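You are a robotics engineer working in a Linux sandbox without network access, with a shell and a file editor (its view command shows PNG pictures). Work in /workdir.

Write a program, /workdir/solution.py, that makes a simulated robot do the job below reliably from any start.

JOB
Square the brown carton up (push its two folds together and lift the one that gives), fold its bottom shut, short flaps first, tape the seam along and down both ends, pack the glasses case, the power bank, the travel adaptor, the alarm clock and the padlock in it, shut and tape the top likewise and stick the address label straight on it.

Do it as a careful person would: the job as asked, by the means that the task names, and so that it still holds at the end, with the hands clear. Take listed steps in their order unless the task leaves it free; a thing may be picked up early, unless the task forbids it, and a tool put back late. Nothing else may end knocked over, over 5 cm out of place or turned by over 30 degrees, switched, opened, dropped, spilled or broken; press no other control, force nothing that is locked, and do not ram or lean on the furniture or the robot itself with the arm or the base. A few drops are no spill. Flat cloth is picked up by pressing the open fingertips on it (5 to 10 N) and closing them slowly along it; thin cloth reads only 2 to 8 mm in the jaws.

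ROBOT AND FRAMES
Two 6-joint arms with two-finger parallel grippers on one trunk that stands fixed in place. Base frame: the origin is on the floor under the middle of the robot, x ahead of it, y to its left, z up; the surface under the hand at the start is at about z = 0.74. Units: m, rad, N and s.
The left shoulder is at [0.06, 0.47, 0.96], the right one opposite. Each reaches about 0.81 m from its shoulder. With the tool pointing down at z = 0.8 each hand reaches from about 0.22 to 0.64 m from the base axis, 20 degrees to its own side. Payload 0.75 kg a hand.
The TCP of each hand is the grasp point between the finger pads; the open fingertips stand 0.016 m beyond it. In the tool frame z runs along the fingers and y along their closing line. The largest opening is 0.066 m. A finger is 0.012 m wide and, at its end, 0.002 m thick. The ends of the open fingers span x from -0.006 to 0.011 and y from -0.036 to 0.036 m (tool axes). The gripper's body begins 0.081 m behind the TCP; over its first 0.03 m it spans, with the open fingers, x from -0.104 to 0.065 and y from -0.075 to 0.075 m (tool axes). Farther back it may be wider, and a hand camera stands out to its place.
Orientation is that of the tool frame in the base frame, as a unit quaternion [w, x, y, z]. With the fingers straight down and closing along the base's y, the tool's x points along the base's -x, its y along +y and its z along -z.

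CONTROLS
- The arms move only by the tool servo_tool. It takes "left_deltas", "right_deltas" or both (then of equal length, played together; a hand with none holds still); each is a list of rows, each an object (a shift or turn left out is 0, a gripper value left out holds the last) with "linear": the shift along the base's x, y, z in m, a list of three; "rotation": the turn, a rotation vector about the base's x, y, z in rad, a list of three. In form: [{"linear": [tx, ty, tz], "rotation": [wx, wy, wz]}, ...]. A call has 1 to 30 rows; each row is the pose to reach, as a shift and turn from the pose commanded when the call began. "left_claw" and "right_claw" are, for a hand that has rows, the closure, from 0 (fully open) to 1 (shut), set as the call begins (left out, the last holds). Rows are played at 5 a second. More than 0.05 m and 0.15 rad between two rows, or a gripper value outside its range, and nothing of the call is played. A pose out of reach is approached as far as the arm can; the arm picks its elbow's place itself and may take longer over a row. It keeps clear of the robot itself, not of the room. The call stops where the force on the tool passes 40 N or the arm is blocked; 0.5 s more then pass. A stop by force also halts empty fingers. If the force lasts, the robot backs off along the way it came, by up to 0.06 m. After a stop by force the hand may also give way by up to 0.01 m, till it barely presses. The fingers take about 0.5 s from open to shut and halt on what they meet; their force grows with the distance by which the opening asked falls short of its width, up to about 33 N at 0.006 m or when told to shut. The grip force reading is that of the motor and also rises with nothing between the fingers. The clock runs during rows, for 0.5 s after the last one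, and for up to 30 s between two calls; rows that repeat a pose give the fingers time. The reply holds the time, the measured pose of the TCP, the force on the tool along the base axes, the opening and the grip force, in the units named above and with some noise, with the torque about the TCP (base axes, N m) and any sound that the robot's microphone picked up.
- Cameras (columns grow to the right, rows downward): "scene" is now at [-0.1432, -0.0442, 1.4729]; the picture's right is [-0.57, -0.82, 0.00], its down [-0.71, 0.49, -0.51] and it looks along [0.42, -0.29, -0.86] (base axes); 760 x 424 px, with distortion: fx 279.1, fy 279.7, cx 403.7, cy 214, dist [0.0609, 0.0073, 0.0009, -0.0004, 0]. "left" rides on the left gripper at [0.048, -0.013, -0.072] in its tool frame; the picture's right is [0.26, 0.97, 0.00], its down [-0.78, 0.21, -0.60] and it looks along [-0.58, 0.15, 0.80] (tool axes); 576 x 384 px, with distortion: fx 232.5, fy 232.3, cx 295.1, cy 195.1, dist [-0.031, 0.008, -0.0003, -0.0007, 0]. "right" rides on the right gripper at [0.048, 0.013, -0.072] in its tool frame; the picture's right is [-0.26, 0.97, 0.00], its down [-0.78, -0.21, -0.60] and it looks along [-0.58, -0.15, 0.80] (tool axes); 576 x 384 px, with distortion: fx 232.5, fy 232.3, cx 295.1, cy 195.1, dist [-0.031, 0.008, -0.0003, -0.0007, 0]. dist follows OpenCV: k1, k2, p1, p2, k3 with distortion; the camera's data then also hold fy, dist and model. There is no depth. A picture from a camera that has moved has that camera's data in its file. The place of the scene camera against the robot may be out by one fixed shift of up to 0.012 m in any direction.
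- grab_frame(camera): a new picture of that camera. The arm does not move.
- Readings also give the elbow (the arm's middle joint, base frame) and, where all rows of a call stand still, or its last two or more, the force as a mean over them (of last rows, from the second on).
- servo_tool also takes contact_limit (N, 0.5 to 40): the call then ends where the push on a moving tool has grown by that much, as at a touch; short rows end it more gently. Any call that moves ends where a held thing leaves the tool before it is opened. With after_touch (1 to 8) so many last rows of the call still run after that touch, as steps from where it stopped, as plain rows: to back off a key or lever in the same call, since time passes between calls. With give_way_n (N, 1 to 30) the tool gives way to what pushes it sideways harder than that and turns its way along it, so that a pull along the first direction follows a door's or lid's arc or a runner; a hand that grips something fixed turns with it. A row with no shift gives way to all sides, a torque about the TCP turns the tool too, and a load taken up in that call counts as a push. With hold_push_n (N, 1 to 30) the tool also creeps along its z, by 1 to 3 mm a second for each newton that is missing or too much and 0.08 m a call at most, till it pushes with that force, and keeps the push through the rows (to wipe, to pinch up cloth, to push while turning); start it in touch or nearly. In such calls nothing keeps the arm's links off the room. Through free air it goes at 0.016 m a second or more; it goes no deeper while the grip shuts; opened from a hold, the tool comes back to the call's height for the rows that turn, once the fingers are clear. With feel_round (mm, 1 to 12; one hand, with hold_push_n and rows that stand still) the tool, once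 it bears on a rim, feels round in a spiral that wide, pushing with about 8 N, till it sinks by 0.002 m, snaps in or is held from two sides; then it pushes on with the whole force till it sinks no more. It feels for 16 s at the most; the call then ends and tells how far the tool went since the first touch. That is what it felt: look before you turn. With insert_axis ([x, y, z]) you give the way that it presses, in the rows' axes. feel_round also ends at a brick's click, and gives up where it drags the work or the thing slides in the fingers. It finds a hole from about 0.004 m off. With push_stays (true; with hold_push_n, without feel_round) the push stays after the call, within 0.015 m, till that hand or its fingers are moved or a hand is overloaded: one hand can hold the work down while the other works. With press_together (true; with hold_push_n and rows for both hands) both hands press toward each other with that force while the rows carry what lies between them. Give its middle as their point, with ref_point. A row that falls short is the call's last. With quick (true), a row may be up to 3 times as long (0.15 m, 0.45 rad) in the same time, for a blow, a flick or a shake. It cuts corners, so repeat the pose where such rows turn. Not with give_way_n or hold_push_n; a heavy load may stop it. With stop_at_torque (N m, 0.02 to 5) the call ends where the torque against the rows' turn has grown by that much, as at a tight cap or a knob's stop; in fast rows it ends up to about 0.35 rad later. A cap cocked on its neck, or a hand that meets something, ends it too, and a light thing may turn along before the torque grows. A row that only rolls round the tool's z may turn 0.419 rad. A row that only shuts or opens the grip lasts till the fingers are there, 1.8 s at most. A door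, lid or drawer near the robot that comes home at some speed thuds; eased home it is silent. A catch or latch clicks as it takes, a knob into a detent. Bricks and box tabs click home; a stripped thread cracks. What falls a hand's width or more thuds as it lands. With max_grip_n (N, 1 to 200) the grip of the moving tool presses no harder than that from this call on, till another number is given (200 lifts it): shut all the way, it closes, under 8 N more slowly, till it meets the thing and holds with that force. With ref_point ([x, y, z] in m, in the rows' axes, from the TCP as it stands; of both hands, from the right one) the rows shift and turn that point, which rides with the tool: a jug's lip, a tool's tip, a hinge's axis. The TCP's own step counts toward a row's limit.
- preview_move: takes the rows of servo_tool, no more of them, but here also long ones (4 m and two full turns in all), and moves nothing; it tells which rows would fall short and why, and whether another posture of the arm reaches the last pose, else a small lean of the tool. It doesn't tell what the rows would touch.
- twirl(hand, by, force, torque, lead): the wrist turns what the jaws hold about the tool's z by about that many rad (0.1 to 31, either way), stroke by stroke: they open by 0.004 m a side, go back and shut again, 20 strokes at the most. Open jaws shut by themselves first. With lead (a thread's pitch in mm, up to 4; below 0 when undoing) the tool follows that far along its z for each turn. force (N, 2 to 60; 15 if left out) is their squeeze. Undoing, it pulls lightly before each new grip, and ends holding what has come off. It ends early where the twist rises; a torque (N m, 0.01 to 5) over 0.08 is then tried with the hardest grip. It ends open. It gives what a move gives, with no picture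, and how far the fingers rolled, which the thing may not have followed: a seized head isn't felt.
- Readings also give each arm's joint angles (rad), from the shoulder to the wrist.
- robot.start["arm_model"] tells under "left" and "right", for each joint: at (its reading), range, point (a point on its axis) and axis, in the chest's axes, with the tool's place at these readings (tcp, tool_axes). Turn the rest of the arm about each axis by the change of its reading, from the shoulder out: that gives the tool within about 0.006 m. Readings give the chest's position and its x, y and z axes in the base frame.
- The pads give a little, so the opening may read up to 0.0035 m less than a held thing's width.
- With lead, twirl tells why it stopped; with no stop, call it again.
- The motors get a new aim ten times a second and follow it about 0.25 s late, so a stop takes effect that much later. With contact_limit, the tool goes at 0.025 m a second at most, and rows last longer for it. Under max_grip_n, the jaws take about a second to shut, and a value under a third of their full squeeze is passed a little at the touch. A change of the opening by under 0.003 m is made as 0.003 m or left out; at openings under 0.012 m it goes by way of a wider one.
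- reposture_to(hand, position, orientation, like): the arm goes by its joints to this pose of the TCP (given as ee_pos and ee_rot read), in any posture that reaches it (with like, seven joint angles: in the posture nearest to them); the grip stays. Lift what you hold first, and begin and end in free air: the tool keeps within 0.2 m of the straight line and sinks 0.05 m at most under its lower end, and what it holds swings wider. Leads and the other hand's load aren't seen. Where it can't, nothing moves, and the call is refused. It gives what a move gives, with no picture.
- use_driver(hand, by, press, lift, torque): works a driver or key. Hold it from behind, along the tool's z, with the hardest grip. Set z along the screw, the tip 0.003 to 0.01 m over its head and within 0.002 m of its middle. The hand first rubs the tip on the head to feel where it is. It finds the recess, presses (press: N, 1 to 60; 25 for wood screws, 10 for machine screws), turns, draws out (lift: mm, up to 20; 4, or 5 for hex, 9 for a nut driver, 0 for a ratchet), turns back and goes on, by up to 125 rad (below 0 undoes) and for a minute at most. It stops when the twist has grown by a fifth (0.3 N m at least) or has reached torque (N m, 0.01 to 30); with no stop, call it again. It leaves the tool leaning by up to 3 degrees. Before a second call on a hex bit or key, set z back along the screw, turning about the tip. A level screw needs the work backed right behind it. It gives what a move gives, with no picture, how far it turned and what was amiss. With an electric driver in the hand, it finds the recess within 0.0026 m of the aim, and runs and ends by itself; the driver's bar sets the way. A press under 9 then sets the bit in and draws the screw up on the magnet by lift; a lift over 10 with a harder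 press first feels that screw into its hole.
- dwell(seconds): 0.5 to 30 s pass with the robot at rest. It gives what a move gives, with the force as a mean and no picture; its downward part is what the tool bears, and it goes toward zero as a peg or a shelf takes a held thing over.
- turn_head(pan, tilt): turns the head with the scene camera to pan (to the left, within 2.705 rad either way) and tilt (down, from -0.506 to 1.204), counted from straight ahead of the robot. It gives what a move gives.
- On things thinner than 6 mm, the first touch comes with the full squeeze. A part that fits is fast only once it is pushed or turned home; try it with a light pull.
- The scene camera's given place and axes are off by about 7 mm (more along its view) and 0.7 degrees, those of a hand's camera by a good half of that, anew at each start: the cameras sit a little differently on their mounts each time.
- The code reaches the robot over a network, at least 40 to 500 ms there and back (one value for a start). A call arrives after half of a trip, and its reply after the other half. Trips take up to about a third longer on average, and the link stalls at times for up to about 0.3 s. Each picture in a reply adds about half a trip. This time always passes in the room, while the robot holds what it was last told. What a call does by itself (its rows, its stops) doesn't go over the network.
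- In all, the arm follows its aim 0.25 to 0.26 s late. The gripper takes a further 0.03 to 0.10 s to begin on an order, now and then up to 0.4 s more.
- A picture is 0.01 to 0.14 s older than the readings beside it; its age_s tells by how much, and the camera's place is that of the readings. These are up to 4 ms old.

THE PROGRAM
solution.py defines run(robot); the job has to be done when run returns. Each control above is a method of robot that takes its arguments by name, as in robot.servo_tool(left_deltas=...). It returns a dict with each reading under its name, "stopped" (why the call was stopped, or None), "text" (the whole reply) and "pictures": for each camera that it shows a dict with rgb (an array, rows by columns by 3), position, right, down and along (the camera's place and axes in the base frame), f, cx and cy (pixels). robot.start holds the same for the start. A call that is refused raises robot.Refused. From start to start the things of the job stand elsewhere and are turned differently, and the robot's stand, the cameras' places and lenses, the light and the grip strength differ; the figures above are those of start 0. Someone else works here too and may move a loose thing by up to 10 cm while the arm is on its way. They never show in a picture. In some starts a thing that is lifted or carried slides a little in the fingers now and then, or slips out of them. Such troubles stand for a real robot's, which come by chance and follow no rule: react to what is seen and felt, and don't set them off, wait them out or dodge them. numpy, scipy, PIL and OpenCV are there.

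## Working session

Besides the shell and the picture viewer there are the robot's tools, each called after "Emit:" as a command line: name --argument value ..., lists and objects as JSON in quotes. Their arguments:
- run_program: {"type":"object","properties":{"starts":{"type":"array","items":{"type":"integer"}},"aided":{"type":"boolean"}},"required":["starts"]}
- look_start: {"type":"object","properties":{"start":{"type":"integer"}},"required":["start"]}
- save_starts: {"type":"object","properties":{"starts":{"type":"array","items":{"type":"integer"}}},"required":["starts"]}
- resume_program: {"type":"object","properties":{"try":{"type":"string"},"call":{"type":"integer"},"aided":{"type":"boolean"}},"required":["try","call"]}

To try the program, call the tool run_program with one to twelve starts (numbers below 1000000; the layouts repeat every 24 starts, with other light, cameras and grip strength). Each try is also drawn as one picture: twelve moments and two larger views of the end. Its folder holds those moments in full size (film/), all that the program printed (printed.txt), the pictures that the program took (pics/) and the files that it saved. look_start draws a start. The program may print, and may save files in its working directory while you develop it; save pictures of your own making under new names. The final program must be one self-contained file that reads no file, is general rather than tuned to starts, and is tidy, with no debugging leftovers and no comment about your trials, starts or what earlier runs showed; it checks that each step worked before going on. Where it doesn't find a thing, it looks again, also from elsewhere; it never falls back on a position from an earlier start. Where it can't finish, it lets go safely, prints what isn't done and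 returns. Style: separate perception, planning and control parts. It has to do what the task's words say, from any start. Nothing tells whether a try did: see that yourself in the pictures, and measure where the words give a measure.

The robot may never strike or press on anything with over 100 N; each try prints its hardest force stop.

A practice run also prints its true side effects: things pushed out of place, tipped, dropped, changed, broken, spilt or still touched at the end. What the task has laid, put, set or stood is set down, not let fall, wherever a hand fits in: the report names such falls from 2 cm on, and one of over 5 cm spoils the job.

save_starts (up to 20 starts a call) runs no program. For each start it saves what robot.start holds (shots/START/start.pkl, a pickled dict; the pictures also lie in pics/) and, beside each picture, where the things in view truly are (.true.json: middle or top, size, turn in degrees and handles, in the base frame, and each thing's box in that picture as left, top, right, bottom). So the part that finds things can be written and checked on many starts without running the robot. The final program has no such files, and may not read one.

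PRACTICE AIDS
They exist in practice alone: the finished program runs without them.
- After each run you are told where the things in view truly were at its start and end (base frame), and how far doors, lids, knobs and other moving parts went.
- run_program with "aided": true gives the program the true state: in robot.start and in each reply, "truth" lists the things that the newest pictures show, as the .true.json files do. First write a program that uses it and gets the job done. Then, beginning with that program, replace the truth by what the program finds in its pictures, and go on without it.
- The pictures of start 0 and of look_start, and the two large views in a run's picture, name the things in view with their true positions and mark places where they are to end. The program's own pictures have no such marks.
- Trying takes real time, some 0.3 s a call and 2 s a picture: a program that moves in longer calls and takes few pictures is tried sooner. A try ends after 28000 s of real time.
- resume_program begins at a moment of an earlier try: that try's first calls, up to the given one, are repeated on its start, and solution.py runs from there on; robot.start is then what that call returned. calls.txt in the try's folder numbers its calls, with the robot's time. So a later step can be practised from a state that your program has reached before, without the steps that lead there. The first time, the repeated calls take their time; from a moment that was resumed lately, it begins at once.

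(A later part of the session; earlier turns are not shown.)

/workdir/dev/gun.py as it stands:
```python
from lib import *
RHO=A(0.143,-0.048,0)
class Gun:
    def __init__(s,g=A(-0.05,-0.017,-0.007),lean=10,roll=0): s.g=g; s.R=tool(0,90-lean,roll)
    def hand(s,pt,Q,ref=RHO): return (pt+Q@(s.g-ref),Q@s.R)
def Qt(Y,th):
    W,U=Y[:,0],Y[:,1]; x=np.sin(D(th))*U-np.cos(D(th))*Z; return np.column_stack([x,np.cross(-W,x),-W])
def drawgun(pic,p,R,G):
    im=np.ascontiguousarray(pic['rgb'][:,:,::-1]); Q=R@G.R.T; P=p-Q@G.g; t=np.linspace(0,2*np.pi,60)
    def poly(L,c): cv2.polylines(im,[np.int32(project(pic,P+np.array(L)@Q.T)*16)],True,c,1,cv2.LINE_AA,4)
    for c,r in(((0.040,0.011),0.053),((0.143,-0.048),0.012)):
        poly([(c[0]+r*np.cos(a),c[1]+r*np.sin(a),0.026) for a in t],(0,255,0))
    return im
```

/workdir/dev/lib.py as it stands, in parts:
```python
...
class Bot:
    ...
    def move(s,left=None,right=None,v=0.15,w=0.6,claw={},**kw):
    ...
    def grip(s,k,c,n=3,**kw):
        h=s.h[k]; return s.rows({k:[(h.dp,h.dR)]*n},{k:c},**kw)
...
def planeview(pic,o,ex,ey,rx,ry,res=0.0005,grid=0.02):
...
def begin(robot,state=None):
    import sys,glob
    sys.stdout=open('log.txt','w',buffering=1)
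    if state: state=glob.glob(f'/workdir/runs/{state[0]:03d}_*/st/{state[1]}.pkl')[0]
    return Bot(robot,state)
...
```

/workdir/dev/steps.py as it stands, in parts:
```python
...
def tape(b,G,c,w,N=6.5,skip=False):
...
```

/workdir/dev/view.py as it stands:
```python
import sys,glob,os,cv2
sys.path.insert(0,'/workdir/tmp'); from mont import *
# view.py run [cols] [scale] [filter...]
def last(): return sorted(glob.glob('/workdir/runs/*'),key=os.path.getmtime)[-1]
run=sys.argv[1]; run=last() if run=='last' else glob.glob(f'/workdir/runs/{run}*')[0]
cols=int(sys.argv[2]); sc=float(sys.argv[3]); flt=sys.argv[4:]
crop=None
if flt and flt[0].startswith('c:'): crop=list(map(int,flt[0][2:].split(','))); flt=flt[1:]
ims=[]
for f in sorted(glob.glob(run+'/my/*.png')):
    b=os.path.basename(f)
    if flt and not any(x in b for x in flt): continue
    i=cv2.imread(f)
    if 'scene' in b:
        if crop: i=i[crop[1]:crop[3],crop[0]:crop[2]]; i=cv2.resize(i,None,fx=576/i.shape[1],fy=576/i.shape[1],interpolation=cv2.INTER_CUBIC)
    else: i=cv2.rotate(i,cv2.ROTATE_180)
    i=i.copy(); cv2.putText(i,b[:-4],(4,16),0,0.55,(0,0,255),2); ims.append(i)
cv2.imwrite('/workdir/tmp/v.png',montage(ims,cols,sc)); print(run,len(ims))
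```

```bash
cd /workdir
cat runs/066_start14/log.txt | head -60; cat > solution.py <<'E'
import sys; sys.path.insert(0,'/workdir/dev')
from steps import *
def run(robot):
    b=begin(robot,(65,234)); HL,HR=b.h['left'],b.h['right']
    G=Gun(A(-0.037,-0.017,-0.007),50,180); Y=Rz(D(23)); U=Y[:,1]
    T,go=tape(b,G,A(0.4416,-0.245,0.9345),23,skip='tools')
    N=6.5
    for u,th in((0.034,0),(0.04,12),(0.05,20),(0.06,27),(0.075,27),(0.09,27),(0.105,27),(0.118,27)):
        go(u,0.012,th,U*1.5-Z*N,0.025)
    b.see(); b.pic('left')
E
```

```text
   >> heard: rip, rip
235      roller u,w,z [64.  2. 12.] tq 0.03 0.022
   >> heard: rip
236      roller u,w,z [105.   1.  10.] tq 0.22 0.022
237      roller u,w,z [123.   1.   9.] tq 0.35 0.022
238      roller u,w,z [141.  -2.   1.] tq -0.45 0.022
239      roller u,w,z [141.  -1.  -8.] tq -0.47 0.022
240      roller u,w,z [138.  -3. -11.] tq -0.71 0.0223
    T back=90 backB=90.2 frontB=90.2 frontT=1.3 left=90 leftB=90 leftT=-0 right=90 rightT=0.2 | carton [0.36, -0.281, 0.886] yaw -67.0 tilt 90; gun [0.343, -0.029, 1.033] yaw -68.0 tilt 89
242      roller u,w,z [135.  -4. -31.] tq -0.5 0.0226
243      roller u,w,z [133.  -4. -49.] tq -0.45 0.0226
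    T back=90 backB=90.2 frontB=90.2 frontT=-0.1 left=90 leftB=90 leftT=-0 right=90 rightT=0.2 | carton [0.362, -0.28, 0.886] yaw -67.0 tilt 90; gun [0.344, -0.033, 0.993] yaw -68.0 tilt 89
245      roller u,w,z [130.   0. -49.] tq -0.2 0.0229
   >> heard: snap
246      roller u,w,z [132.  -0. -50.] tq -0.26 0.0229
247      roller u,w,z [174.   0. -45.] tq -0.27 0.0229
[248 t=370.1] rows r p=[ 0.581 -0.564  1.159] err=[-2.1 -3.6  0.7] rerr=[-0.5 -0.  -0.3] f=[-14.5   7.2 -11.5] op=0.022 g=21.2
[249 t=371.2] rows r p=[ 0.59  -0.585  1.156] err=[-1.9 -2.9  1.4] rerr=[-0.3 -0.4 -0.5] f=[-17.    8.7 -13.2] op=0.022 g=20.8
[250 t=373.9] rows l p=[ 0.467 -0.104  0.951] err=[1.  1.3 1.8] rerr=[-0.2  0.   0.1] f=[-5.3  4.8  2. ] op=0.0232 g=0.0
[251 t=375.9] rows l p=[ 0.35  -0.036  0.995] err=[-1.5 -2.9  0.5] rerr=[-0.  -0.2 -0.7] f=[  7.  -10.5  -4.3] op=0.0232 g=0.1
    T back=90 backB=90.2 frontB=90.2 frontT=0.4 left=90 leftB=90 leftT=-0 right=90 | carton [0.357, -0.282, 0.886] yaw -67.0 tilt 90; gun [0.579, -0.588, 1.111] yaw 112.0 tilt 91
```

Emit:
resume_program --try "065_start14" --call 234 --aided true

```text
start 14: the program ran to its end; ended at 354 s after 10 calls; force stops 0; side effects: post carton back bottom is still touched; post gun is still touched; picture: runs/072_start14/film.png
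truly, at the start (base frame, m): brown carton middle [0.497, -0.145, 0.742], turned -90.0 degrees; glasses case middle [0.437, 0.213, 0.757], turned -2.0 degrees; brown carton inside top [0.455, -0.145, 0.841], turned -90.0 degrees; power bank middle [0.427, 0.128, 0.751], turned 3.0 degrees; travel adaptor middle [0.559, 0.03, 0.759], turned -88.0 degrees; alarm clock middle [0.487, 0.043, 0.752], turned -95.0 degrees; padlock middle [0.41, 0.307, 0.749], turned -45.0 degrees; address label middle [0.63, 0.168, 0.815], turned -90.0 degrees; brown carton left bottom flap middle [0.403, -0.117, 0.749], turned to 0.0 degrees (shut 90.0, open 0.0); brown carton front bottom flap middle [0.399, -0.145, 0.742], turned to 0.0 degrees (shut 90.0, open 0.0); label feeder middle [0.648, 0.168, 0.777], turned -90.0 degrees; brown carton left wall middle [0.497, -0.117, 0.749], turned to 2.0 degrees (shut 90.0, open 0.0); brown carton back bottom flap middle [0.399, -0.34, 0.752], turned to 0.0 degrees (shut 90.0, open 0.0); brown carton right bottom flap middle [0.403, -0.368, 0.745], turned to -0.0 degrees (shut 90.0, open 0.0)
truly, at the end (base frame, m): brown carton middle [0.362, -0.28, 0.886], turned -67.0 degrees; glasses case middle [0.437, 0.213, 0.757], turned -2.0 degrees; power bank middle [0.432, 0.134, 0.751], turned 4.0 degrees; travel adaptor middle [0.545, 0.079, 0.759], turned -137.0 degrees; alarm clock middle [0.5, 0.343, 0.752], turned -95.0 degrees; padlock middle [0.41, 0.307, 0.749], turned -45.0 degrees; address label middle [0.63, 0.168, 0.815], turned -90.0 degrees; red tape gun middle [0.429, -0.236, 1.047], turned 115.0 degrees; brown carton left bottom flap middle [0.423, -0.17, 0.931], turned to 90.0 degrees (shut 90.0, open 0.0); brown carton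 left wall middle [0.404, -0.124, 0.886], turned to 90.0 degrees (shut 90.0, open 0.0); brown carton back bottom flap middle [0.499, -0.222, 0.934], turned to 90.2 degrees (shut 90.0, open 0.0); brown carton back wall middle [0.545, -0.202, 0.886], turned to 90.0 degrees (shut 90.0, open 0.0); brown carton front bottom flap middle [0.407, -0.261, 0.934], turned to 90.2 degrees (shut 90.0, open 0.0); brown carton left top flap middle [0.404, -0.124, 0.793], turned to -0.0 degrees (shut 90.0, open 0.0); brown carton right bottom flap middle [0.483, -0.312, 0.931], turned to 90.0 degrees (shut 90.0, open 0.0); brown carton right wall middle [0.503, -0.358, 0.886], turned to 90.0 degrees (shut 90.0, open 0.0)
truly, parts that move: brown carton left bottom flap turns from 90 (shut) to 0 (open) degrees: 0 at the start, 0 to 90 on the way, 90 at the end; brown carton front bottom flap turns from 90 (shut) to 0 (open) degrees: 0 at the start, 0 to 90.2 on the way, 90.2 at the end; brown carton left wall turns from 90 (shut) to 0 (open) degrees: 2 at the start, 2 to 90 on the way, 90 at the end; brown carton back bottom flap turns from 90 (shut) to 0 (open) degrees: 0 at the start, 0 to 90.2 on the way, 90.2 at the end; brown carton right bottom flap turns from 90 (shut) to 0 (open) degrees: -0 at the start, -0 to 90 on the way, 90 at the end; brown carton back wall turns from 90 (shut) to 0 (open) degrees: 90 at the start, 90 to 90 on the way, 90 at the end; brown carton left top flap turns from 90 (shut) to 0 (open) degrees: -0 at the start, -0 to -0 on the way, -0 at the end; brown carton front top flap turns from 90 (shut) to 0 (open) degrees: 5.2 at the start, 0.3 to 5.2 on the way, 0.3 at the end
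```

```bash
cd /workdir; dev/log 40; python3 dev/view.py last 2 1.0
```

```text
/workdir/runs/072_start14/
235 roller u,w,z [37. -1. 12.] tz 0.07 0.022
236 roller u,w,z [44. -2. 12.] tz 0.19 0.022
237 roller u,w,z [53. -0. 11.] tz 0.3 0.022
238 roller u,w,z [62. -2. 9.] tz 0.26 0.022
239 roller u,w,z [76. -4. 8.] tz 0.31 0.022
240 roller u,w,z [90. -5. 7.] tz 0.3 0.022
241 roller u,w,z [106. -4. 7.] tz 0.34 0.022
242 roller u,w,z [120. -6. 7.] tz 0.26 0.022
 T back=90 backB=90.2 frontB=90.2 left=90 leftB=90 | carton [0.362, -0.28, 0.886] yaw -67.0 tilt 90
/workdir/runs/072_start14 2
```

View /workdir/tmp/v.png

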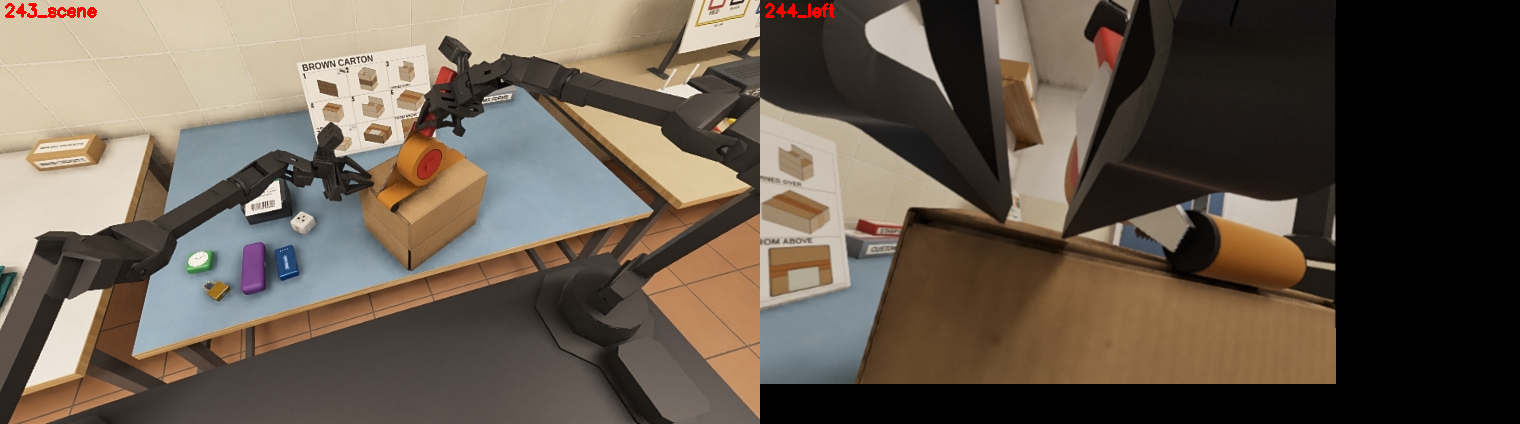

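```bash
cd /workdir; cat runs/066_start14/solution.py; cat runs/069_start14/solution.py runs/069_start14/log.txt runs/070_start14/solution.py runs/070_start14/log.txt | cut -c1-200; sed -n 1,100p runs/065_start14/log.txt | grep -v '^\[' | cut -c1-150 | tail -42
```

```text
import sys; sys.path.insert(0,'/workdir/dev')
from steps import *
def run(robot):
    b=begin(robot,(65,234)); HL,HR=b.h['left'],b.h['right']
    G=Gun(A(-0.037,-0.017,-0.007),50,180)
    tape(b,G,A(0.4416,-0.245,0.9345),23,skip=True)
import sys; sys.path.insert(0,'/workdir/dev')
from steps import *
def run(robot):
    b=begin(robot,(65,234)); HL,HR=b.h['left'],b.h['right']
    G=Gun(A(-0.037,-0.017,-0.007),50,180); Y=Rz(D(23)); U=Y[:,1]
    T,go=tape(b,G,A(0.4416,-0.245,0.9345),23,skip='tools')
    go(0.025,0.012,27,-Z*2); b.see()
    for u in (0.03,0.045,0.06): go(u,0.012,27,U-Z*6.5,0.02)
    b.see(); go(0.06,0.012,-58,-Z*2)
    for u in (0.065,0.08,0.095): go(u,0.012,-58,U-Z*6.5,0.02)
    b.see(); go(0.095,0.012,-20,-Z*6); go(0.12,0.012,-20,-Z*6,0.02); b.see()
    go(0.12,0.04,-20,Z*0)
    for u in (0.06,0,-0.06,-0.12,-0.2): go(u,0.06,0,Z*0,0.1)
    go(-0.25,0.02,50,Z*0,0.1); b.pic('right'); go(-0.25,-0.05,70,Z*0,0.1); b.pic('right'); b.see()
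235      roller u,w,z [25.  0. 11.] tz -0.04 0.022
    T  | 
237      roller u,w,z [31. -2.  9.] tz 0.4 0.022
238      roller u,w,z [44. -3.  8.] tz 0.31 0.022
239      roller u,w,z [60. -4.  8.] tz 0.35 0.022
    T  | 
242      roller u,w,z [61. -2.  8.] tz 0.11 0.022
243      roller u,w,z [68. -0.  7.] tz -0.25 0.022
244      roller u,w,z [85.  0.  7.] tz -0.11 0.022
   >> heard: snap
245      roller u,w,z [99. -0.  7.] tz -0.19 0.022
    T  | 
247      roller u,w,z [95. -4.  4.] tz 0.06 0.022
248      roller u,w,z [123.  -4.   4.] tz 0.13 0.022
    T  | 
250      roller u,w,z [123.   2.  41.] tz 0.09 0.022
251      roller u,w,z [59.  3. 59.] tz 0.0 0.022
252      roller u,w,z [-1.  3. 59.] tz 0.05 0.022
253      roller u,w,z [-60.   4.  63.] tz 0.03 0.022
254      roller u,w,z [-121.    2.   61.] tz -0.03 0.022
255      roller u,w,z [-203.    1.   62.] tz -0.02 0.022
256      roller u,w,z [-252.   -0.   20.] tz -0.12 0.022
import sys; sys.path.insert(0,'/workdir/dev')
from steps import *
def run(robot):
    b=begin(robot,(65,234)); HL,HR=b.h['left'],b.h['right']
    G=Gun(A(-0.037,-0.017,-0.007),50,180); Y=Rz(D(23)); U=Y[:,1]
    T,go=tape(b,G,A(0.4416,-0.245,0.9345),23,skip='tools')
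    HL.F=-Z*14; b.grip('left',0.65,5)
    def scan(u0,u,ths):
        go(u0,0.012,ths[0],-Z*1); go(u,0.012,ths[0],-Z*1)
        for th in ths:
            print('th',th); go(u+0.001*(th%2),0.012,th,-Z*6,0.001)
            if 'heard' in b.last['text']: break
    scan(0.025,0.053,(25,22,19,16,13,10,7,4,1)); b.see()
    scan(0.053,0.076,(-61,-58,-55,-52,-49,-46,-43,-40)); b.see()
    go(0.076,0.012,-20,-Z*0); go(0.099,0.012,-20,-Z*0)
    for f in (1,2,3,4,5,6):
        print('f',f); go(0.099+0.001*(f%2),0.012,-20,-Z*f,0.001)
        if 'heard' in b.last['text']: break
    b.see()
[235 t=341.6] rows l p=[ 0.466 -0.104  0.95 ] err=[0.4 0.4 1.1] rerr=[-0.2  0.  -0.1] f=[-8.6  9.1 16.7] op=0.0232 g=0.0
236      roller u,w,z [25. -1. 11.] tz -0.0 0.022
237      roller u,w,z [52.  1. 11.] tz 0.06 0.022
th 25
238      roller u,w,z [51. -0. 10.] tz 0.37 0.022
th 22
240      roller u,w,z [50. -0. 10.] tz 0.33 0.022
th 19
242      roller u,w,z [50. -0. 10.] tz 0.18 0.022
th 16
244      roller u,w,z [50. -1. 10.] tz 0.24 0.022
th 13
246      roller u,w,z [50. -3. 11.] tz 0.21 0.022
th 10
248      roller u,w,z [50. -3. 10.] tz 0.14 0.022
th 7
250      roller u,w,z [52.  2. 11.] tz 0.25 0.022
th 4
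252      roller u,w,z [53. -0. 11.] tz 0.26 0.022
th 1
254      roller u,w,z [53.  1. 11.] tz 0.19 0.022
    T  | 
256      roller u,w,z [54. -0. 12.] tz 0.08 0.022
257      roller u,w,z [76. -0. 12.] tz 0.12 0.022
th -61
258      roller u,w,z [77.  0. 11.] tz -0.31 0.022
th -58
260      roller u,w,z [77. -0. 10.] tz -0.25 0.022
th -55
262      roller u,w,z [78. -1.  9.] tz -0.17 0.022
th -52
264      roller u,w,z [78.  0.  9.] tz -0.19 0.022
th -49
266      roller u,w,z [78. -1.  9.] tz -0.2 0.022
th -46
268      roller u,w,z [77. -1.  9.] tz -0.13 0.022
th -43
270      roller u,w,z [78. -1.  9.] tz -0.17 0.022
th -40
272      roller u,w,z [77. -1. 10.] tz -0.16 0.022
    T  | 
274      roller u,w,z [77.  1. 12.] tz 0.1 0.022
275      roller u,w,z [101.   2.  13.] tz 0.11 0.022
f 1
276      roller u,w,z [100.   1.  12.] tz 0.08 0.022
f 2
277      roller u,w,z [101.   1.  12.] tz 0.15 0.022
f 3
278      roller u,w,z [101.  -0.  12.] tz -0.02 0.022
f 4
279      roller u,w,z [101.  -0.  11.] tz 0.11 0.022
f 5
280      roller u,w,z [101.   1.  12.] tz 0.02 0.022
f 6
281      roller u,w,z [101.   2.  12.] tz 0.09 0.022
    T  | 
      roller u,w,z [-200.    0.  -29.] tq 0.2 0.022
    T backB=90.2 backT=-3.4 frontB=90.2 frontT=10.5 left=90 leftB=90 leftT=-0 rightB=90 | carton [0.345, -0.286, 0.885] yaw -67.0 tilt 90; gun [0.568,
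213      roller u,w,z [-151.   -1.  -51.] tq 0.13 0.022
   >> heard: rip
214      roller u,w,z [-139.   -2.  -48.] tq 0.42 0.022
215      roller u,w,z [-139.   -2.  -48.] tq 0.43 0.022
   >> heard: rip
216      roller u,w,z [-139.   -1.  -24.] tq 0.28 0.022
   >> heard: rip
217      roller u,w,z [-138.   -3.   -6.] tq 0.31 0.022
    T backB=90.2 frontB=90.2 frontT=10.4 left=90 leftB=90 leftT=-0 rightB=90 rightT=0.2 | carton [0.345, -0.286, 0.885] yaw -67.0 tilt 90; gun [0.538,
219      roller u,w,z [-125.    0.   10.] tq -0.19 0.022
220      roller u,w,z [-119.    0.   13.] tq -0.19 0.022
221      roller u,w,z [-111.    0.   11.] tq -0.34 0.022
222      roller u,w,z [-104.   -1.   11.] tq -0.27 0.022
   >> heard: rip
223      roller u,w,z [-83.  -0.  10.] tq -0.24 0.022
    T backB=90.3 frontB=90.2 frontT=10.4 left=90 leftB=90 leftT=-0 rightT=0.2 | carton [0.345, -0.286, 0.885] yaw -67.0 tilt 90; gun [0.48, -0.362, 1.
   >> heard: rip, rip
226      roller u,w,z [-36.   1.  10.] tq -0.14 0.022
   >> heard: rip, rip
227      roller u,w,z [28.  1. 10.] tq -0.24 0.022
    T backB=90.3 frontB=90.2 frontT=10.4 left=90 leftB=90 leftT=-0 rightT=0.2 | carton [0.345, -0.286, 0.885] yaw -67.0 tilt 90; gun [0.432, -0.245, 1
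    T backB=90.2 frontB=90.2 frontT=5.2 left=90 leftB=90 leftT=-0 | carton [0.354, -0.283, 0.886] yaw -67.0 tilt 90; gun [0.432, -0.244, 1.097] yaw -6
   >> heard: rip, rip
235      roller u,w,z [77.  1. 10.] tq -0.11 0.022
236      roller u,w,z [120.   1.  10.] tq 0.11 0.022
237      roller u,w,z [140.  -2.   0.] tq -0.46 0.022
238      roller u,w,z [145.  -1.  -1.] tq -0.46 0.022
239      roller u,w,z [142.   0. -10.] tq -0.44 0.022
240      roller u,w,z [140.  -2. -13.] tq -0.35 0.022
    T back=90 backB=90.2 frontB=90.2 frontT=2.5 left=90 leftB=90 leftT=-0 | carton [0.358, -0.282, 0.886] yaw -67.0 tilt 90; gun [0.338, -0.03, 1.034]
242      roller u,w,z [139.  -2. -30.] tq -0.41 0.022
243      roller u,w,z [139.  -3. -52.] tq -0.47 0.022
    T back=90 backB=90.2 frontB=90.2 frontT=2.1 left=90 leftB=90 leftT=-0 | carton [0.359, -0.281, 0.886] yaw -67.0 tilt 90; gun [0.338, -0.03, 0.994]
245      roller u,w,z [138.  -1. -53.] tq -0.24 0.022
246      roller u,w,z [137.  -1. -52.] tq -0.22 0.022
247      roller u,w,z [139.  -1. -53.] tq -0.19 0.022
   >> heard: snap
248      roller u,w,z [142.  -2. -52.] tq -0.23 0.022
249      roller u,w,z [177.   1. -46.] tq -0.24 0.022
    T back=90 backB=90.2 frontB=90.2 frontT=0.4 left=90 leftB=90 leftT=-0 | carton [0.356, -0.282, 0.886] yaw -67.0 tilt 90; gun [0.574, -0.587, 1.113
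```

```bash
cd /workdir; ls runs/072_start14/film; python3 - <<'E'
import cv2,glob
for f in sorted(glob.glob('runs/072_start14/film/*'))[-3:]: print(f,cv2.imread(f).shape)
print(cv2.imread('runs/072_start14/film.png').shape)
E
```

```text
00_339s.png
01_339s.png
02_339s.png
03_353s.png
04_353s.png
05_353s.png
06_353s.png
07_353s.png
08_353s.png
09_354s.png
10_354s.png
11_354s.png
runs/072_start14/film/09_354s.png (400, 640, 3)
runs/072_start14/film/10_354s.png (400, 640, 3)
runs/072_start14/film/11_354s.png (400, 640, 3)
(1000, 1280, 3)
```

View /workdir/runs/072_start14/film.png

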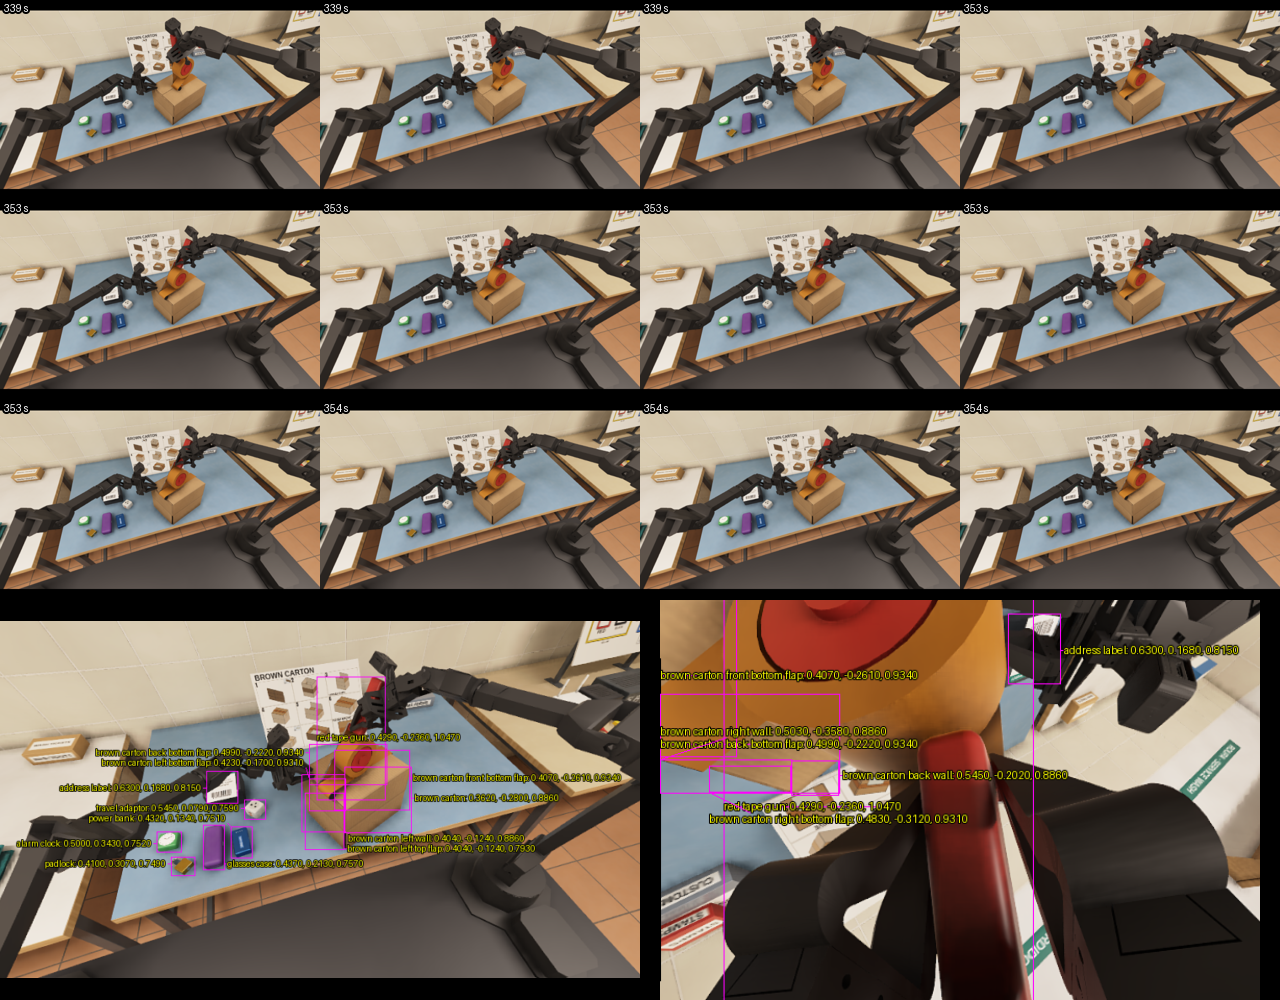

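```bash
cd /workdir; cat >> dev/steps.py <<'E'
def seam(b,c,w,cam='scene',name='seam'):
    Y=Rz(D(w)); p=b.pic(cam)
    top=planeview(p,c,-Y[:,1],-Y[:,0],(-0.16,0.16),(-0.05,0.05),0.0005,0.02)
    cv2.imwrite(f'my/{b.n:03d}_{name}.png',top)
E
cat > solution.py <<'E'
import sys; sys.path.insert(0,'/workdir/dev')
from steps import *
def run(robot):
    b=begin(robot,(65,234)); HL,HR=b.h['left'],b.h['right']
    G=Gun(A(-0.037,-0.017,-0.007),50,180); Y=Rz(D(23)); U=Y[:,1]; c=A(0.4416,-0.245,0.9345)
    T,go=tape(b,G,c,23,skip='tools')
    N=9
    go(0.029,0.012,-12,U*1.5-Z*N,0.001)
    for u,th in((0.04,-12),(0.05,-6),(0.06,0),(0.07,5),(0.08,10),(0.09,15),(0.10,20),(0.11,25),(0.122,27)):
        go(u,0.012,th,U*1.5-Z*N,0.025)
    HR.F=Z*0; b.grip('right',1,4,quiet=True)
    for z in(0.03,0.05,0.07,0.1): go(0.122,z,10,Z*0)
    b.pic('scene'); b.pic('left')
    for u in (0.05,-0.05,-0.2): go(u,0.1,10,Z*0,0.1)
    seam(b,c,23)
E
```

```text
(no output)
```

Emit:
resume_program --try "065_start14" --call 234 --aided false

```text
start 14: the program ran to its end; ended at 379 s after 22 calls; force stops 0; side effects: post carton back bottom is still touched; post gun is still touched; picture: runs/073_start14/film.png
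truly, at the start (base frame, m): brown carton middle [0.497, -0.145, 0.742], turned -90.0 degrees; glasses case middle [0.437, 0.213, 0.757], turned -2.0 degrees; brown carton inside top [0.455, -0.145, 0.841], turned -90.0 degrees; power bank middle [0.427, 0.128, 0.751], turned 3.0 degrees; travel adaptor middle [0.559, 0.03, 0.759], turned -88.0 degrees; alarm clock middle [0.487, 0.043, 0.752], turned -95.0 degrees; padlock middle [0.41, 0.307, 0.749], turned -45.0 degrees; address label middle [0.63, 0.168, 0.815], turned -90.0 degrees; brown carton left bottom flap middle [0.403, -0.117, 0.749], turned to 0.0 degrees (shut 90.0, open 0.0); brown carton front bottom flap middle [0.399, -0.145, 0.742], turned to 0.0 degrees (shut 90.0, open 0.0); label feeder middle [0.648, 0.168, 0.777], turned -90.0 degrees; brown carton left wall middle [0.497, -0.117, 0.749], turned to 2.0 degrees (shut 90.0, open 0.0); brown carton back bottom flap middle [0.399, -0.34, 0.752], turned to 0.0 degrees (shut 90.0, open 0.0); brown carton right bottom flap middle [0.403, -0.368, 0.745], turned to -0.0 degrees (shut 90.0, open 0.0)
truly, at the end (base frame, m): brown carton middle [0.364, -0.279, 0.886], turned -67.0 degrees; glasses case middle [0.437, 0.213, 0.757], turned -2.0 degrees; brown carton inside top [0.455, -0.24, 0.928], turned -67.0 degrees; power bank middle [0.432, 0.134, 0.751], turned 4.0 degrees; travel adaptor middle [0.545, 0.079, 0.759], turned -137.0 degrees; alarm clock middle [0.5, 0.343, 0.752], turned -95.0 degrees; padlock middle [0.41, 0.307, 0.749], turned -45.0 degrees; address label middle [0.63, 0.168, 0.815], turned -90.0 degrees; red tape gun middle [0.545, -0.501, 1.167], turned 110.0 degrees; brown carton left bottom flap middle [0.425,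 -0.169, 0.93], turned to 90.0 degrees (shut 90.0, open 0.0); brown carton left wall middle [0.406, -0.123, 0.886], turned to 90.0 degrees (shut 90.0, open 0.0); brown carton back bottom flap middle [0.501, -0.221, 0.934], turned to 90.2 degrees (shut 90.0, open 0.0); brown carton back wall middle [0.547, -0.201, 0.886], turned to 90.0 degrees (shut 90.0, open 0.0); brown carton front bottom flap middle [0.41, -0.26, 0.934], turned to 90.2 degrees (shut 90.0, open 0.0); brown carton left top flap middle [0.406, -0.123, 0.792], turned to -0.0 degrees (shut 90.0, open 0.0); brown carton front top flap middle [0.363, -0.279, 0.789], turned to -1.1 degrees (shut 90.0, open 0.0)
truly, parts that move: brown carton left bottom flap turns from 90 (shut) to 0 (open) degrees: 0 at the start, 0 to 90 on the way, 90 at the end; brown carton front bottom flap turns from 90 (shut) to 0 (open) degrees: 0 at the start, 0 to 90.2 on the way, 90.2 at the end; brown carton left wall turns from 90 (shut) to 0 (open) degrees: 2 at the start, 2 to 90 on the way, 90 at the end; brown carton back bottom flap turns from 90 (shut) to 0 (open) degrees: 0 at the start, 0 to 90.2 on the way, 90.2 at the end; brown carton right bottom flap turns from 90 (shut) to 0 (open) degrees: -0 at the start, -0 to -0 on the way, -0 at the end; brown carton back wall turns from 90 (shut) to 0 (open) degrees: 90 at the start, 90 to 90 on the way, 90 at the end; brown carton left top flap turns from 90 (shut) to 0 (open) degrees: -0 at the start, -0 to -0 on the way, -0 at the end; brown carton front top flap turns from 90 (shut) to 0 (open) degrees: 5.2 at the start, -1.1 to 5.2 on the way, -1.1 at the end
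```

```bash
cd /workdir; dev/log 40; python3 dev/view.py last 2 1.0
```

```text
/workdir/runs/073_start14/
236 roller u,w,z [29. 2. 12.] tz -0.05 0.022
237 roller u,w,z [40. 2. 12.] tz -0.04 0.022
 >> heard: rip
238 roller u,w,z [51. -1. 12.] tz 0.04 0.022
239 roller u,w,z [62. -1. 12.] tz 0.13 0.022
240 roller u,w,z [72. -2. 11.] tz 0.21 0.022
241 roller u,w,z [82. -3. 11.] tz 0.32 0.022
242 roller u,w,z [91. -3. 10.] tz 0.25 0.022
243 roller u,w,z [101. -4. 10.] tz 0.32 0.022
244 roller u,w,z [110. -4. 9.] tz 0.29 0.022
245 roller u,w,z [126. -10. 2.] tz 0.3 0.0223
247 roller u,w,z [123. 2. 32.] tz 0.04 0.0223
 >> heard: snap
248 roller u,w,z [122. 3. 51.] tz -0.06 0.0223
249 roller u,w,z [122. 3. 71.] tz -0.02 0.0223
250 roller u,w,z [122. 1. 100.] tz -0.05 0.0223
253 roller u,w,z [50. -0. 99.] tz -0.04 0.0223
254 roller u,w,z [-52. 1. 102.] tz -0.01 0.0223
255 roller u,w,z [-201. 2. 102.] tz 0.01 0.0223
/workdir/runs/073_start14 4
```

View /workdir/tmp/v.png

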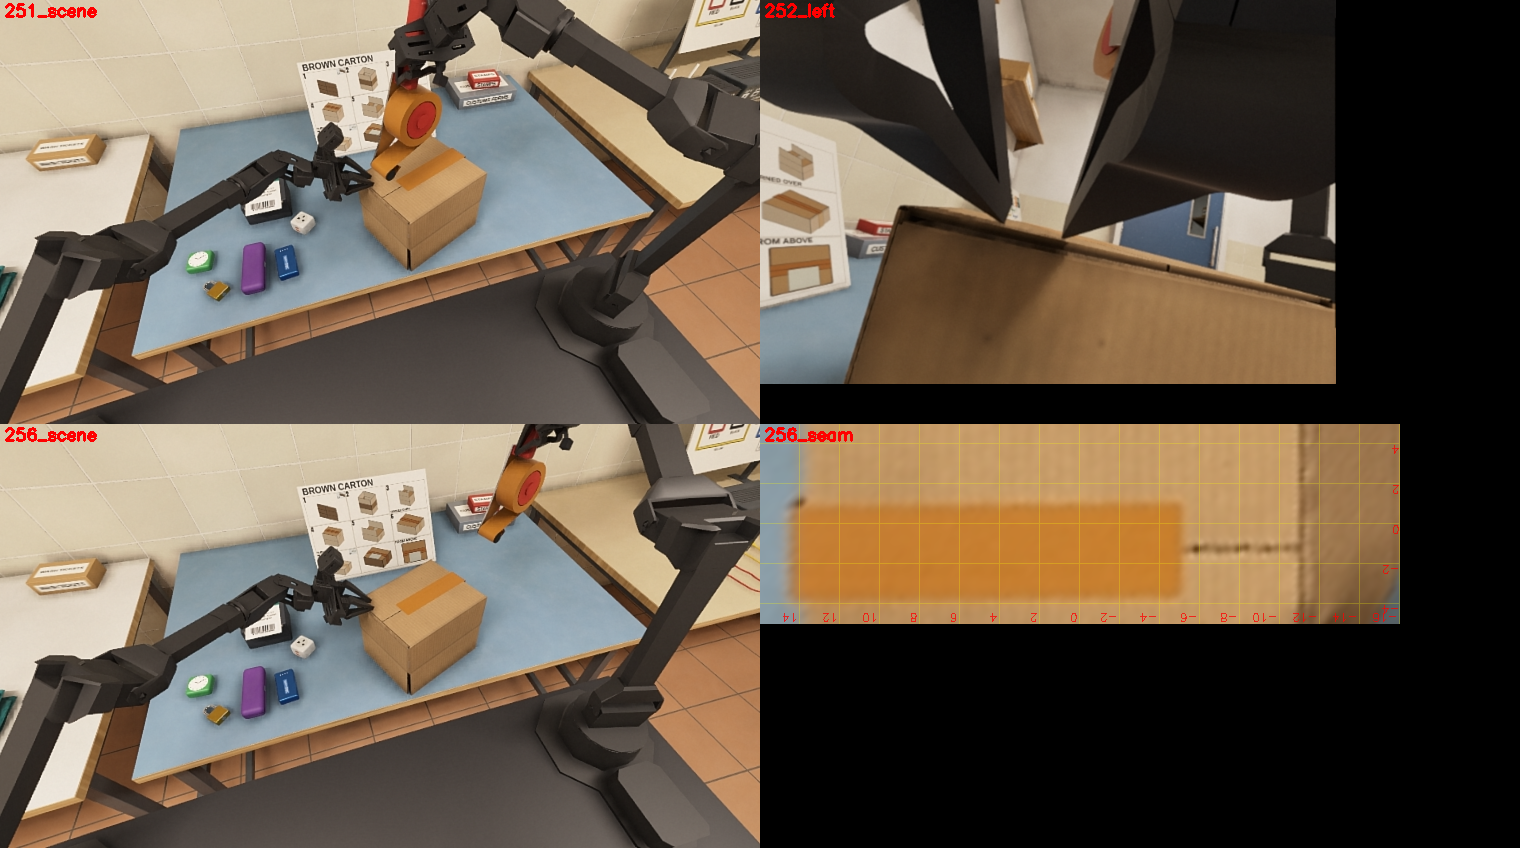

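```bash
cd /workdir
cat > solution.py <<'E'
import sys; sys.path.insert(0,'/workdir/dev')
from steps import *
def run(robot):
    b=begin(robot,(65,234)); HL,HR=b.h['left'],b.h['right']
    G=Gun(A(-0.037,-0.017,-0.007),50,180); Y=Rz(D(23)); U=Y[:,1]; c=A(0.4416,-0.245,0.9345)
    T,go=tape(b,G,c,23,skip='tools')
    def rip(): return 'heard: rip' in b.last['text']
    N=9
    go(0.029,0.012,-12,U*1.5-Z*N,0.001)
    go(0.032,0.012,12,U*1.5-Z*N); go(0.05,0.012,12,U*1.5-Z*N,0.025)
    for th in (9,6,3,0,-3,-6,-9,-12):
        print('th',th); go(0.05+(12-th)*0.0003,0.012,th,U*1.5-Z*N,0.002)
        if rip(): break
    HR.F=Z*0; b.grip('right',1,4,quiet=True)
    go(0.06,0.03,0,Z*0); go(0.09,0.08,0,Z*0); go(0.075,0.03,25,Z*0); go(0.072,0.012,25,Z*0)
    for th in (25,20,15,10,5,0,-5,-10,-15):
        print('fresh th',th); go(0.072+(25-th)*0.0002,0.012,th,U*1.5-Z*N,0.002)
        if rip(): break
    HR.F=Z*0; b.grip('right',1,4,quiet=True)
    go(0.08,0.03,0,Z*0); go(0.11,0.08,-20,Z*0); go(0.095,0.03,-62,Z*0); go(0.092,0.012,-62,Z*0)
    for th in (-62,-57,-52,-47,-42,-37,-30):
        print('fresh th',th); go(0.092+(62+th)*0.0002,0.012,th,U*1.5-Z*6,0.002)
        if rip(): break
    HR.F=Z*0; b.grip('right',1,4,quiet=True)
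    go(0.12,0.1,-20,Z*0); go(-0.2,0.1,10,Z*0,0.15)
    seam(b,c,23)
E
cat > dev/res <<'E'
#!/bin/bash
cd /workdir; dev/log ${1:-60}; python3 dev/view.py last ${2:-2} ${3:-1.0} ${@:4}
E
chmod +x dev/res
```

```text
(no output)
```

Emit:
resume_program --try "065_start14" --call 234 --aided false

```text
start 14: the program ran to its end; ended at 583 s after 56 calls; force stops 0; side effects: post carton back bottom is still touched; post gun is still touched; picture: runs/074_start14/film.png
truly, at the start (base frame, m): brown carton middle [0.497, -0.145, 0.742], turned -90.0 degrees; glasses case middle [0.437, 0.213, 0.757], turned -2.0 degrees; brown carton inside top [0.455, -0.145, 0.841], turned -90.0 degrees; power bank middle [0.427, 0.128, 0.751], turned 3.0 degrees; travel adaptor middle [0.559, 0.03, 0.759], turned -88.0 degrees; alarm clock middle [0.487, 0.043, 0.752], turned -95.0 degrees; padlock middle [0.41, 0.307, 0.749], turned -45.0 degrees; address label middle [0.63, 0.168, 0.815], turned -90.0 degrees; brown carton left bottom flap middle [0.403, -0.117, 0.749], turned to 0.0 degrees (shut 90.0, open 0.0); brown carton front bottom flap middle [0.399, -0.145, 0.742], turned to 0.0 degrees (shut 90.0, open 0.0); label feeder middle [0.648, 0.168, 0.777], turned -90.0 degrees; brown carton left wall middle [0.497, -0.117, 0.749], turned to 2.0 degrees (shut 90.0, open 0.0); brown carton back bottom flap middle [0.399, -0.34, 0.752], turned to 0.0 degrees (shut 90.0, open 0.0); brown carton right bottom flap middle [0.403, -0.368, 0.745], turned to -0.0 degrees (shut 90.0, open 0.0)
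truly, at the end (base frame, m): brown carton middle [0.38, -0.272, 0.885], turned -67.0 degrees; glasses case middle [0.437, 0.213, 0.757], turned -2.0 degrees; brown carton inside top [0.472, -0.233, 0.926], turned -67.0 degrees; power bank middle [0.432, 0.134, 0.751], turned 4.0 degrees; travel adaptor middle [0.545, 0.079, 0.759], turned -137.0 degrees; alarm clock middle [0.5, 0.343, 0.752], turned -95.0 degrees; padlock middle [0.41, 0.307, 0.749], turned -45.0 degrees; address label middle [0.63, 0.168, 0.815], turned -90.0 degrees; brown carton left bottom flap middle [0.442, -0.162, 0.928], turned to 90.0 degrees (shut 90.0, open 0.0); red tape gun middle [0.545, -0.504, 1.168], turned 113.0 degrees; brown carton left wall middle [0.422, -0.117, 0.884], turned to 89.9 degrees (shut 90.0, open 0.0); brown carton back bottom flap middle [0.518, -0.214, 0.931], turned to 90.3 degrees (shut 90.0, open 0.0); brown carton back wall middle [0.563, -0.195, 0.882], turned to 90.1 degrees (shut 90.0, open 0.0); brown carton front bottom flap middle [0.426, -0.253, 0.932], turned to 90.2 degrees (shut 90.0, open 0.0); brown carton left top flap middle [0.421, -0.117, 0.79], turned to -0.0 degrees (shut 90.0, open 0.0); brown carton front top flap middle [0.371, -0.276, 0.788], turned to -9.8 degrees (shut 90.0, open 0.0)
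truly, parts that move: brown carton left bottom flap turns from 90 (shut) to 0 (open) degrees: 0 at the start, 0 to 90 on the way, 90 at the end; brown carton front bottom flap turns from 90 (shut) to 0 (open) degrees: 0 at the start, 0 to 90.2 on the way, 90.2 at the end; brown carton left wall turns from 90 (shut) to 0 (open) degrees: 2 at the start, 2 to 90 on the way, 89.9 at the end; brown carton back bottom flap turns from 90 (shut) to 0 (open) degrees: 0 at the start, 0 to 90.3 on the way, 90.3 at the end; brown carton right bottom flap turns from 90 (shut) to 0 (open) degrees: -0 at the start, -0 to -0 on the way, -0 at the end; brown carton back wall turns from 90 (shut) to 0 (open) degrees: 90 at the start, 90 to 90.1 on the way, 90.1 at the end; brown carton left top flap turns from 90 (shut) to 0 (open) degrees: -0 at the start, -0 to -0 on the way, -0 at the end; brown carton front top flap turns from 90 (shut) to 0 (open) degrees: 5.2 at the start, -10 to 5.2 on the way, -9.8 at the end
```

```bash
cd /workdir; dev/res 80
```

```text
/workdir/runs/074_start14/
236 roller u,w,z [29. 2. 12.] tz -0.05 0.022
237 roller u,w,z [35. -3. 11.] tz 0.32 0.022
238 roller u,w,z [52. -5. 10.] tz 0.39 0.022
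th 9
239 roller u,w,z [53. -3. 10.] tz 0.24 0.022
th 6
240 roller u,w,z [54. 1. 10.] tz 0.42 0.022
th 3
241 roller u,w,z [56. 1. 10.] tz 0.28 0.022
th 0
242 roller u,w,z [58. 0. 10.] tz 0.27 0.022
th -3
243 roller u,w,z [59. -0. 11.] tz 0.21 0.022
th -6
244 roller u,w,z [60. 1. 11.] tz 0.21 0.022
th -9
245 roller u,w,z [61. 1. 11.] tz 0.14 0.022
th -12
246 roller u,w,z [63. 2. 11.] tz 0.09 0.022
248 roller u,w,z [60. 0. 28.] tz 0.01 0.022
 >> heard: snap
249 roller u,w,z [91. 3. 81.] tz 0.03 0.022
250 roller u,w,z [74. 3. 30.] tz -0.12 0.022
251 roller u,w,z [72. -0. 12.] tz -0.11 0.022
fresh th 25
252 roller u,w,z [71. -0. 9.] tz 0.06 0.022
fresh th 20
254 roller u,w,z [73. -3. 5.] tz 0.38 0.0223
fresh th 15
256 roller u,w,z [74. -6. 6.] tz 0.12 0.0223
fresh th 10
258 roller u,w,z [77. -3. 6.] tz 0.28 0.0223
fresh th 5
260 roller u,w,z [79. -1. 6.] tz 0.3 0.0223
fresh th 0
262 roller u,w,z [81. -2. 7.] tz 0.21 0.0223
fresh th -5
264 roller u,w,z [84. -2. 8.] tz 0.17 0.0223
fresh th -10
266 roller u,w,z [86. -1. 9.] tz 0.13 0.0223
fresh th -15
268 roller u,w,z [88. 1. 9.] tz 0.09 0.0223
270 roller u,w,z [80. 2. 30.] tz -0.0 0.0223
271 roller u,w,z [113. 1. 80.] tz 0.16 0.0223
272 roller u,w,z [97. -0. 31.] tz 0.15 0.0223
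273 roller u,w,z [93. -0. 16.] tz 0.05 0.0223
fresh th -62
274 roller u,w,z [94. -0. 13.] tz -0.05 0.022
fresh th -57
276 roller u,w,z [98. 0. 8.] tz -0.27 0.022
fresh th -52
278 roller u,w,z [99. -1. 8.] tz -0.33 0.022
fresh th -47
280 roller u,w,z [102. -0. 8.] tz -0.19 0.022
fresh th -42
282 roller u,w,z [103. -0. 8.] tz -0.2 0.022
fresh th -37
284 roller u,w,z [104. -2. 8.] tz -0.17 0.022
fresh th -30
286 roller u,w,z [105. -0. 8.] tz -0.13 0.022
288 roller u,w,z [120. 2. 102.] tz 0.13 0.022
289 roller u,w,z [-204. 1. 101.] tz 0.01 0.022
/workdir/runs/074_start14 2
```

View /workdir/tmp/v.png

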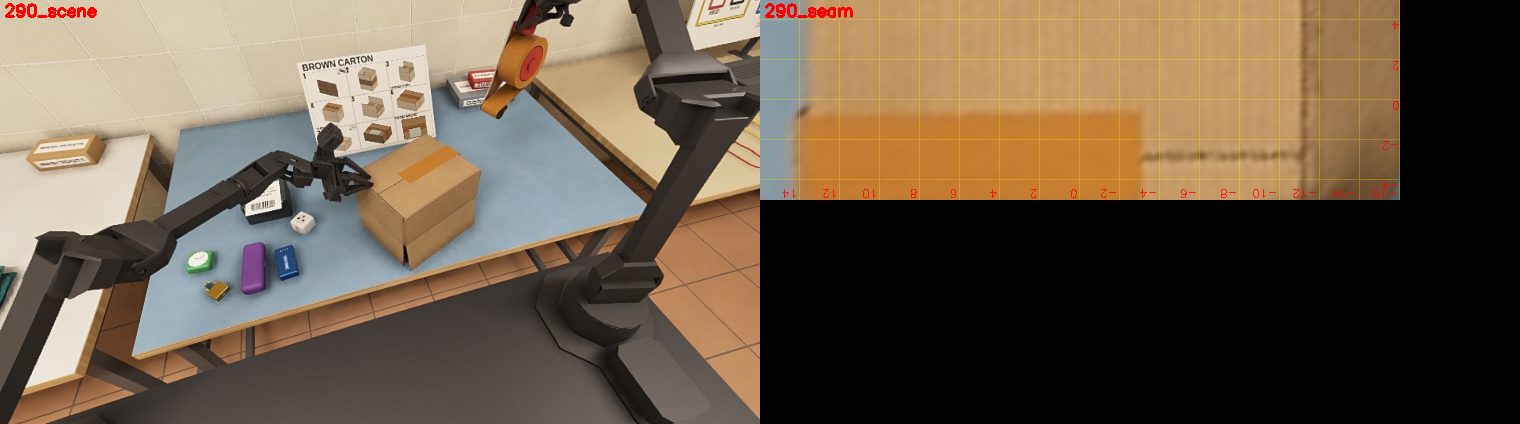

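```bash
cd /workdir
cat > solution.py <<'E'
import sys; sys.path.insert(0,'/workdir/dev')
from steps import *
def run(robot):
    b=begin(robot,(65,234)); HL,HR=b.h['left'],b.h['right']
    G=Gun(A(-0.037,-0.017,-0.007),50,180); Y=Rz(D(23)); W,U=Y[:,0],Y[:,1]; c=A(0.4416,-0.245,0.9345)
    T,go=tape(b,G,c,23,skip='tools')
    def centre():
        b.see('scene','gun'); t=b.truth
        box=A(*t['brown carton']['centre'])+W*0.0995; d=(box-A(*t['red tape gun']['centre']))@W; print('  off',round(d,4)); c[:]=c+W*d
    HL.F=-Z*14-W*2; b.grip('left',0.65,5,quiet=True); centre()
    N=6.5
    go(0.029,0.012,0,-Z*1); centre(); go(0.029,0.012,27,-Z*1); centre()
    go(0.03,0.012,27,U*1.5-Z*N); go(0.055,0.012,27,U*1.5-Z*N,0.02); centre()
    go(0.075,0.012,10,U*1.5-Z*N,0.02); go(0.095,0.012,-15,U*1.5-Z*N,0.02); centre(); go(0.117,0.012,-33,U-Z*N,0.02)
    go(0.12,0.012,-45,-Z*2); go(0.136,0.012,-60,Z*0); go(0.143,-0.002,-63,Z*0,0.02,-Z*18+U*2-W*2); centre(); go(0.141,-0.012,-63,-U*2,0.02,-Z*18+U*4-W*2)
    for f in (4,6,8):
        go(0.1405,-0.012-f*0.0001,-63,-U*f-Z*1.5,0.0004)
        if 'heard: rip' in b.last['text']: break
    centre()
    for z in (-0.024,-0.036,-0.048,-0.058): go(0.1405,z,-63,-U*f-Z*1.5,0.02)
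    centre()
    for th in range(-45,-15,7):
        go(0.1405,-0.052,th,-U*3.5,0.06,-Z*18+U*2-W*2)
        if 'snap' in b.last['text']: break
    go(0.175,-0.045,th,Z*0,L=-Z*14); b.move(right=[T(0.175,0.06,-35),T(-0.1,0.08,0),T(-0.25,0.08,30)],v=0.12)
    seam(b,c,23)
E
```

```text
(no output)
```

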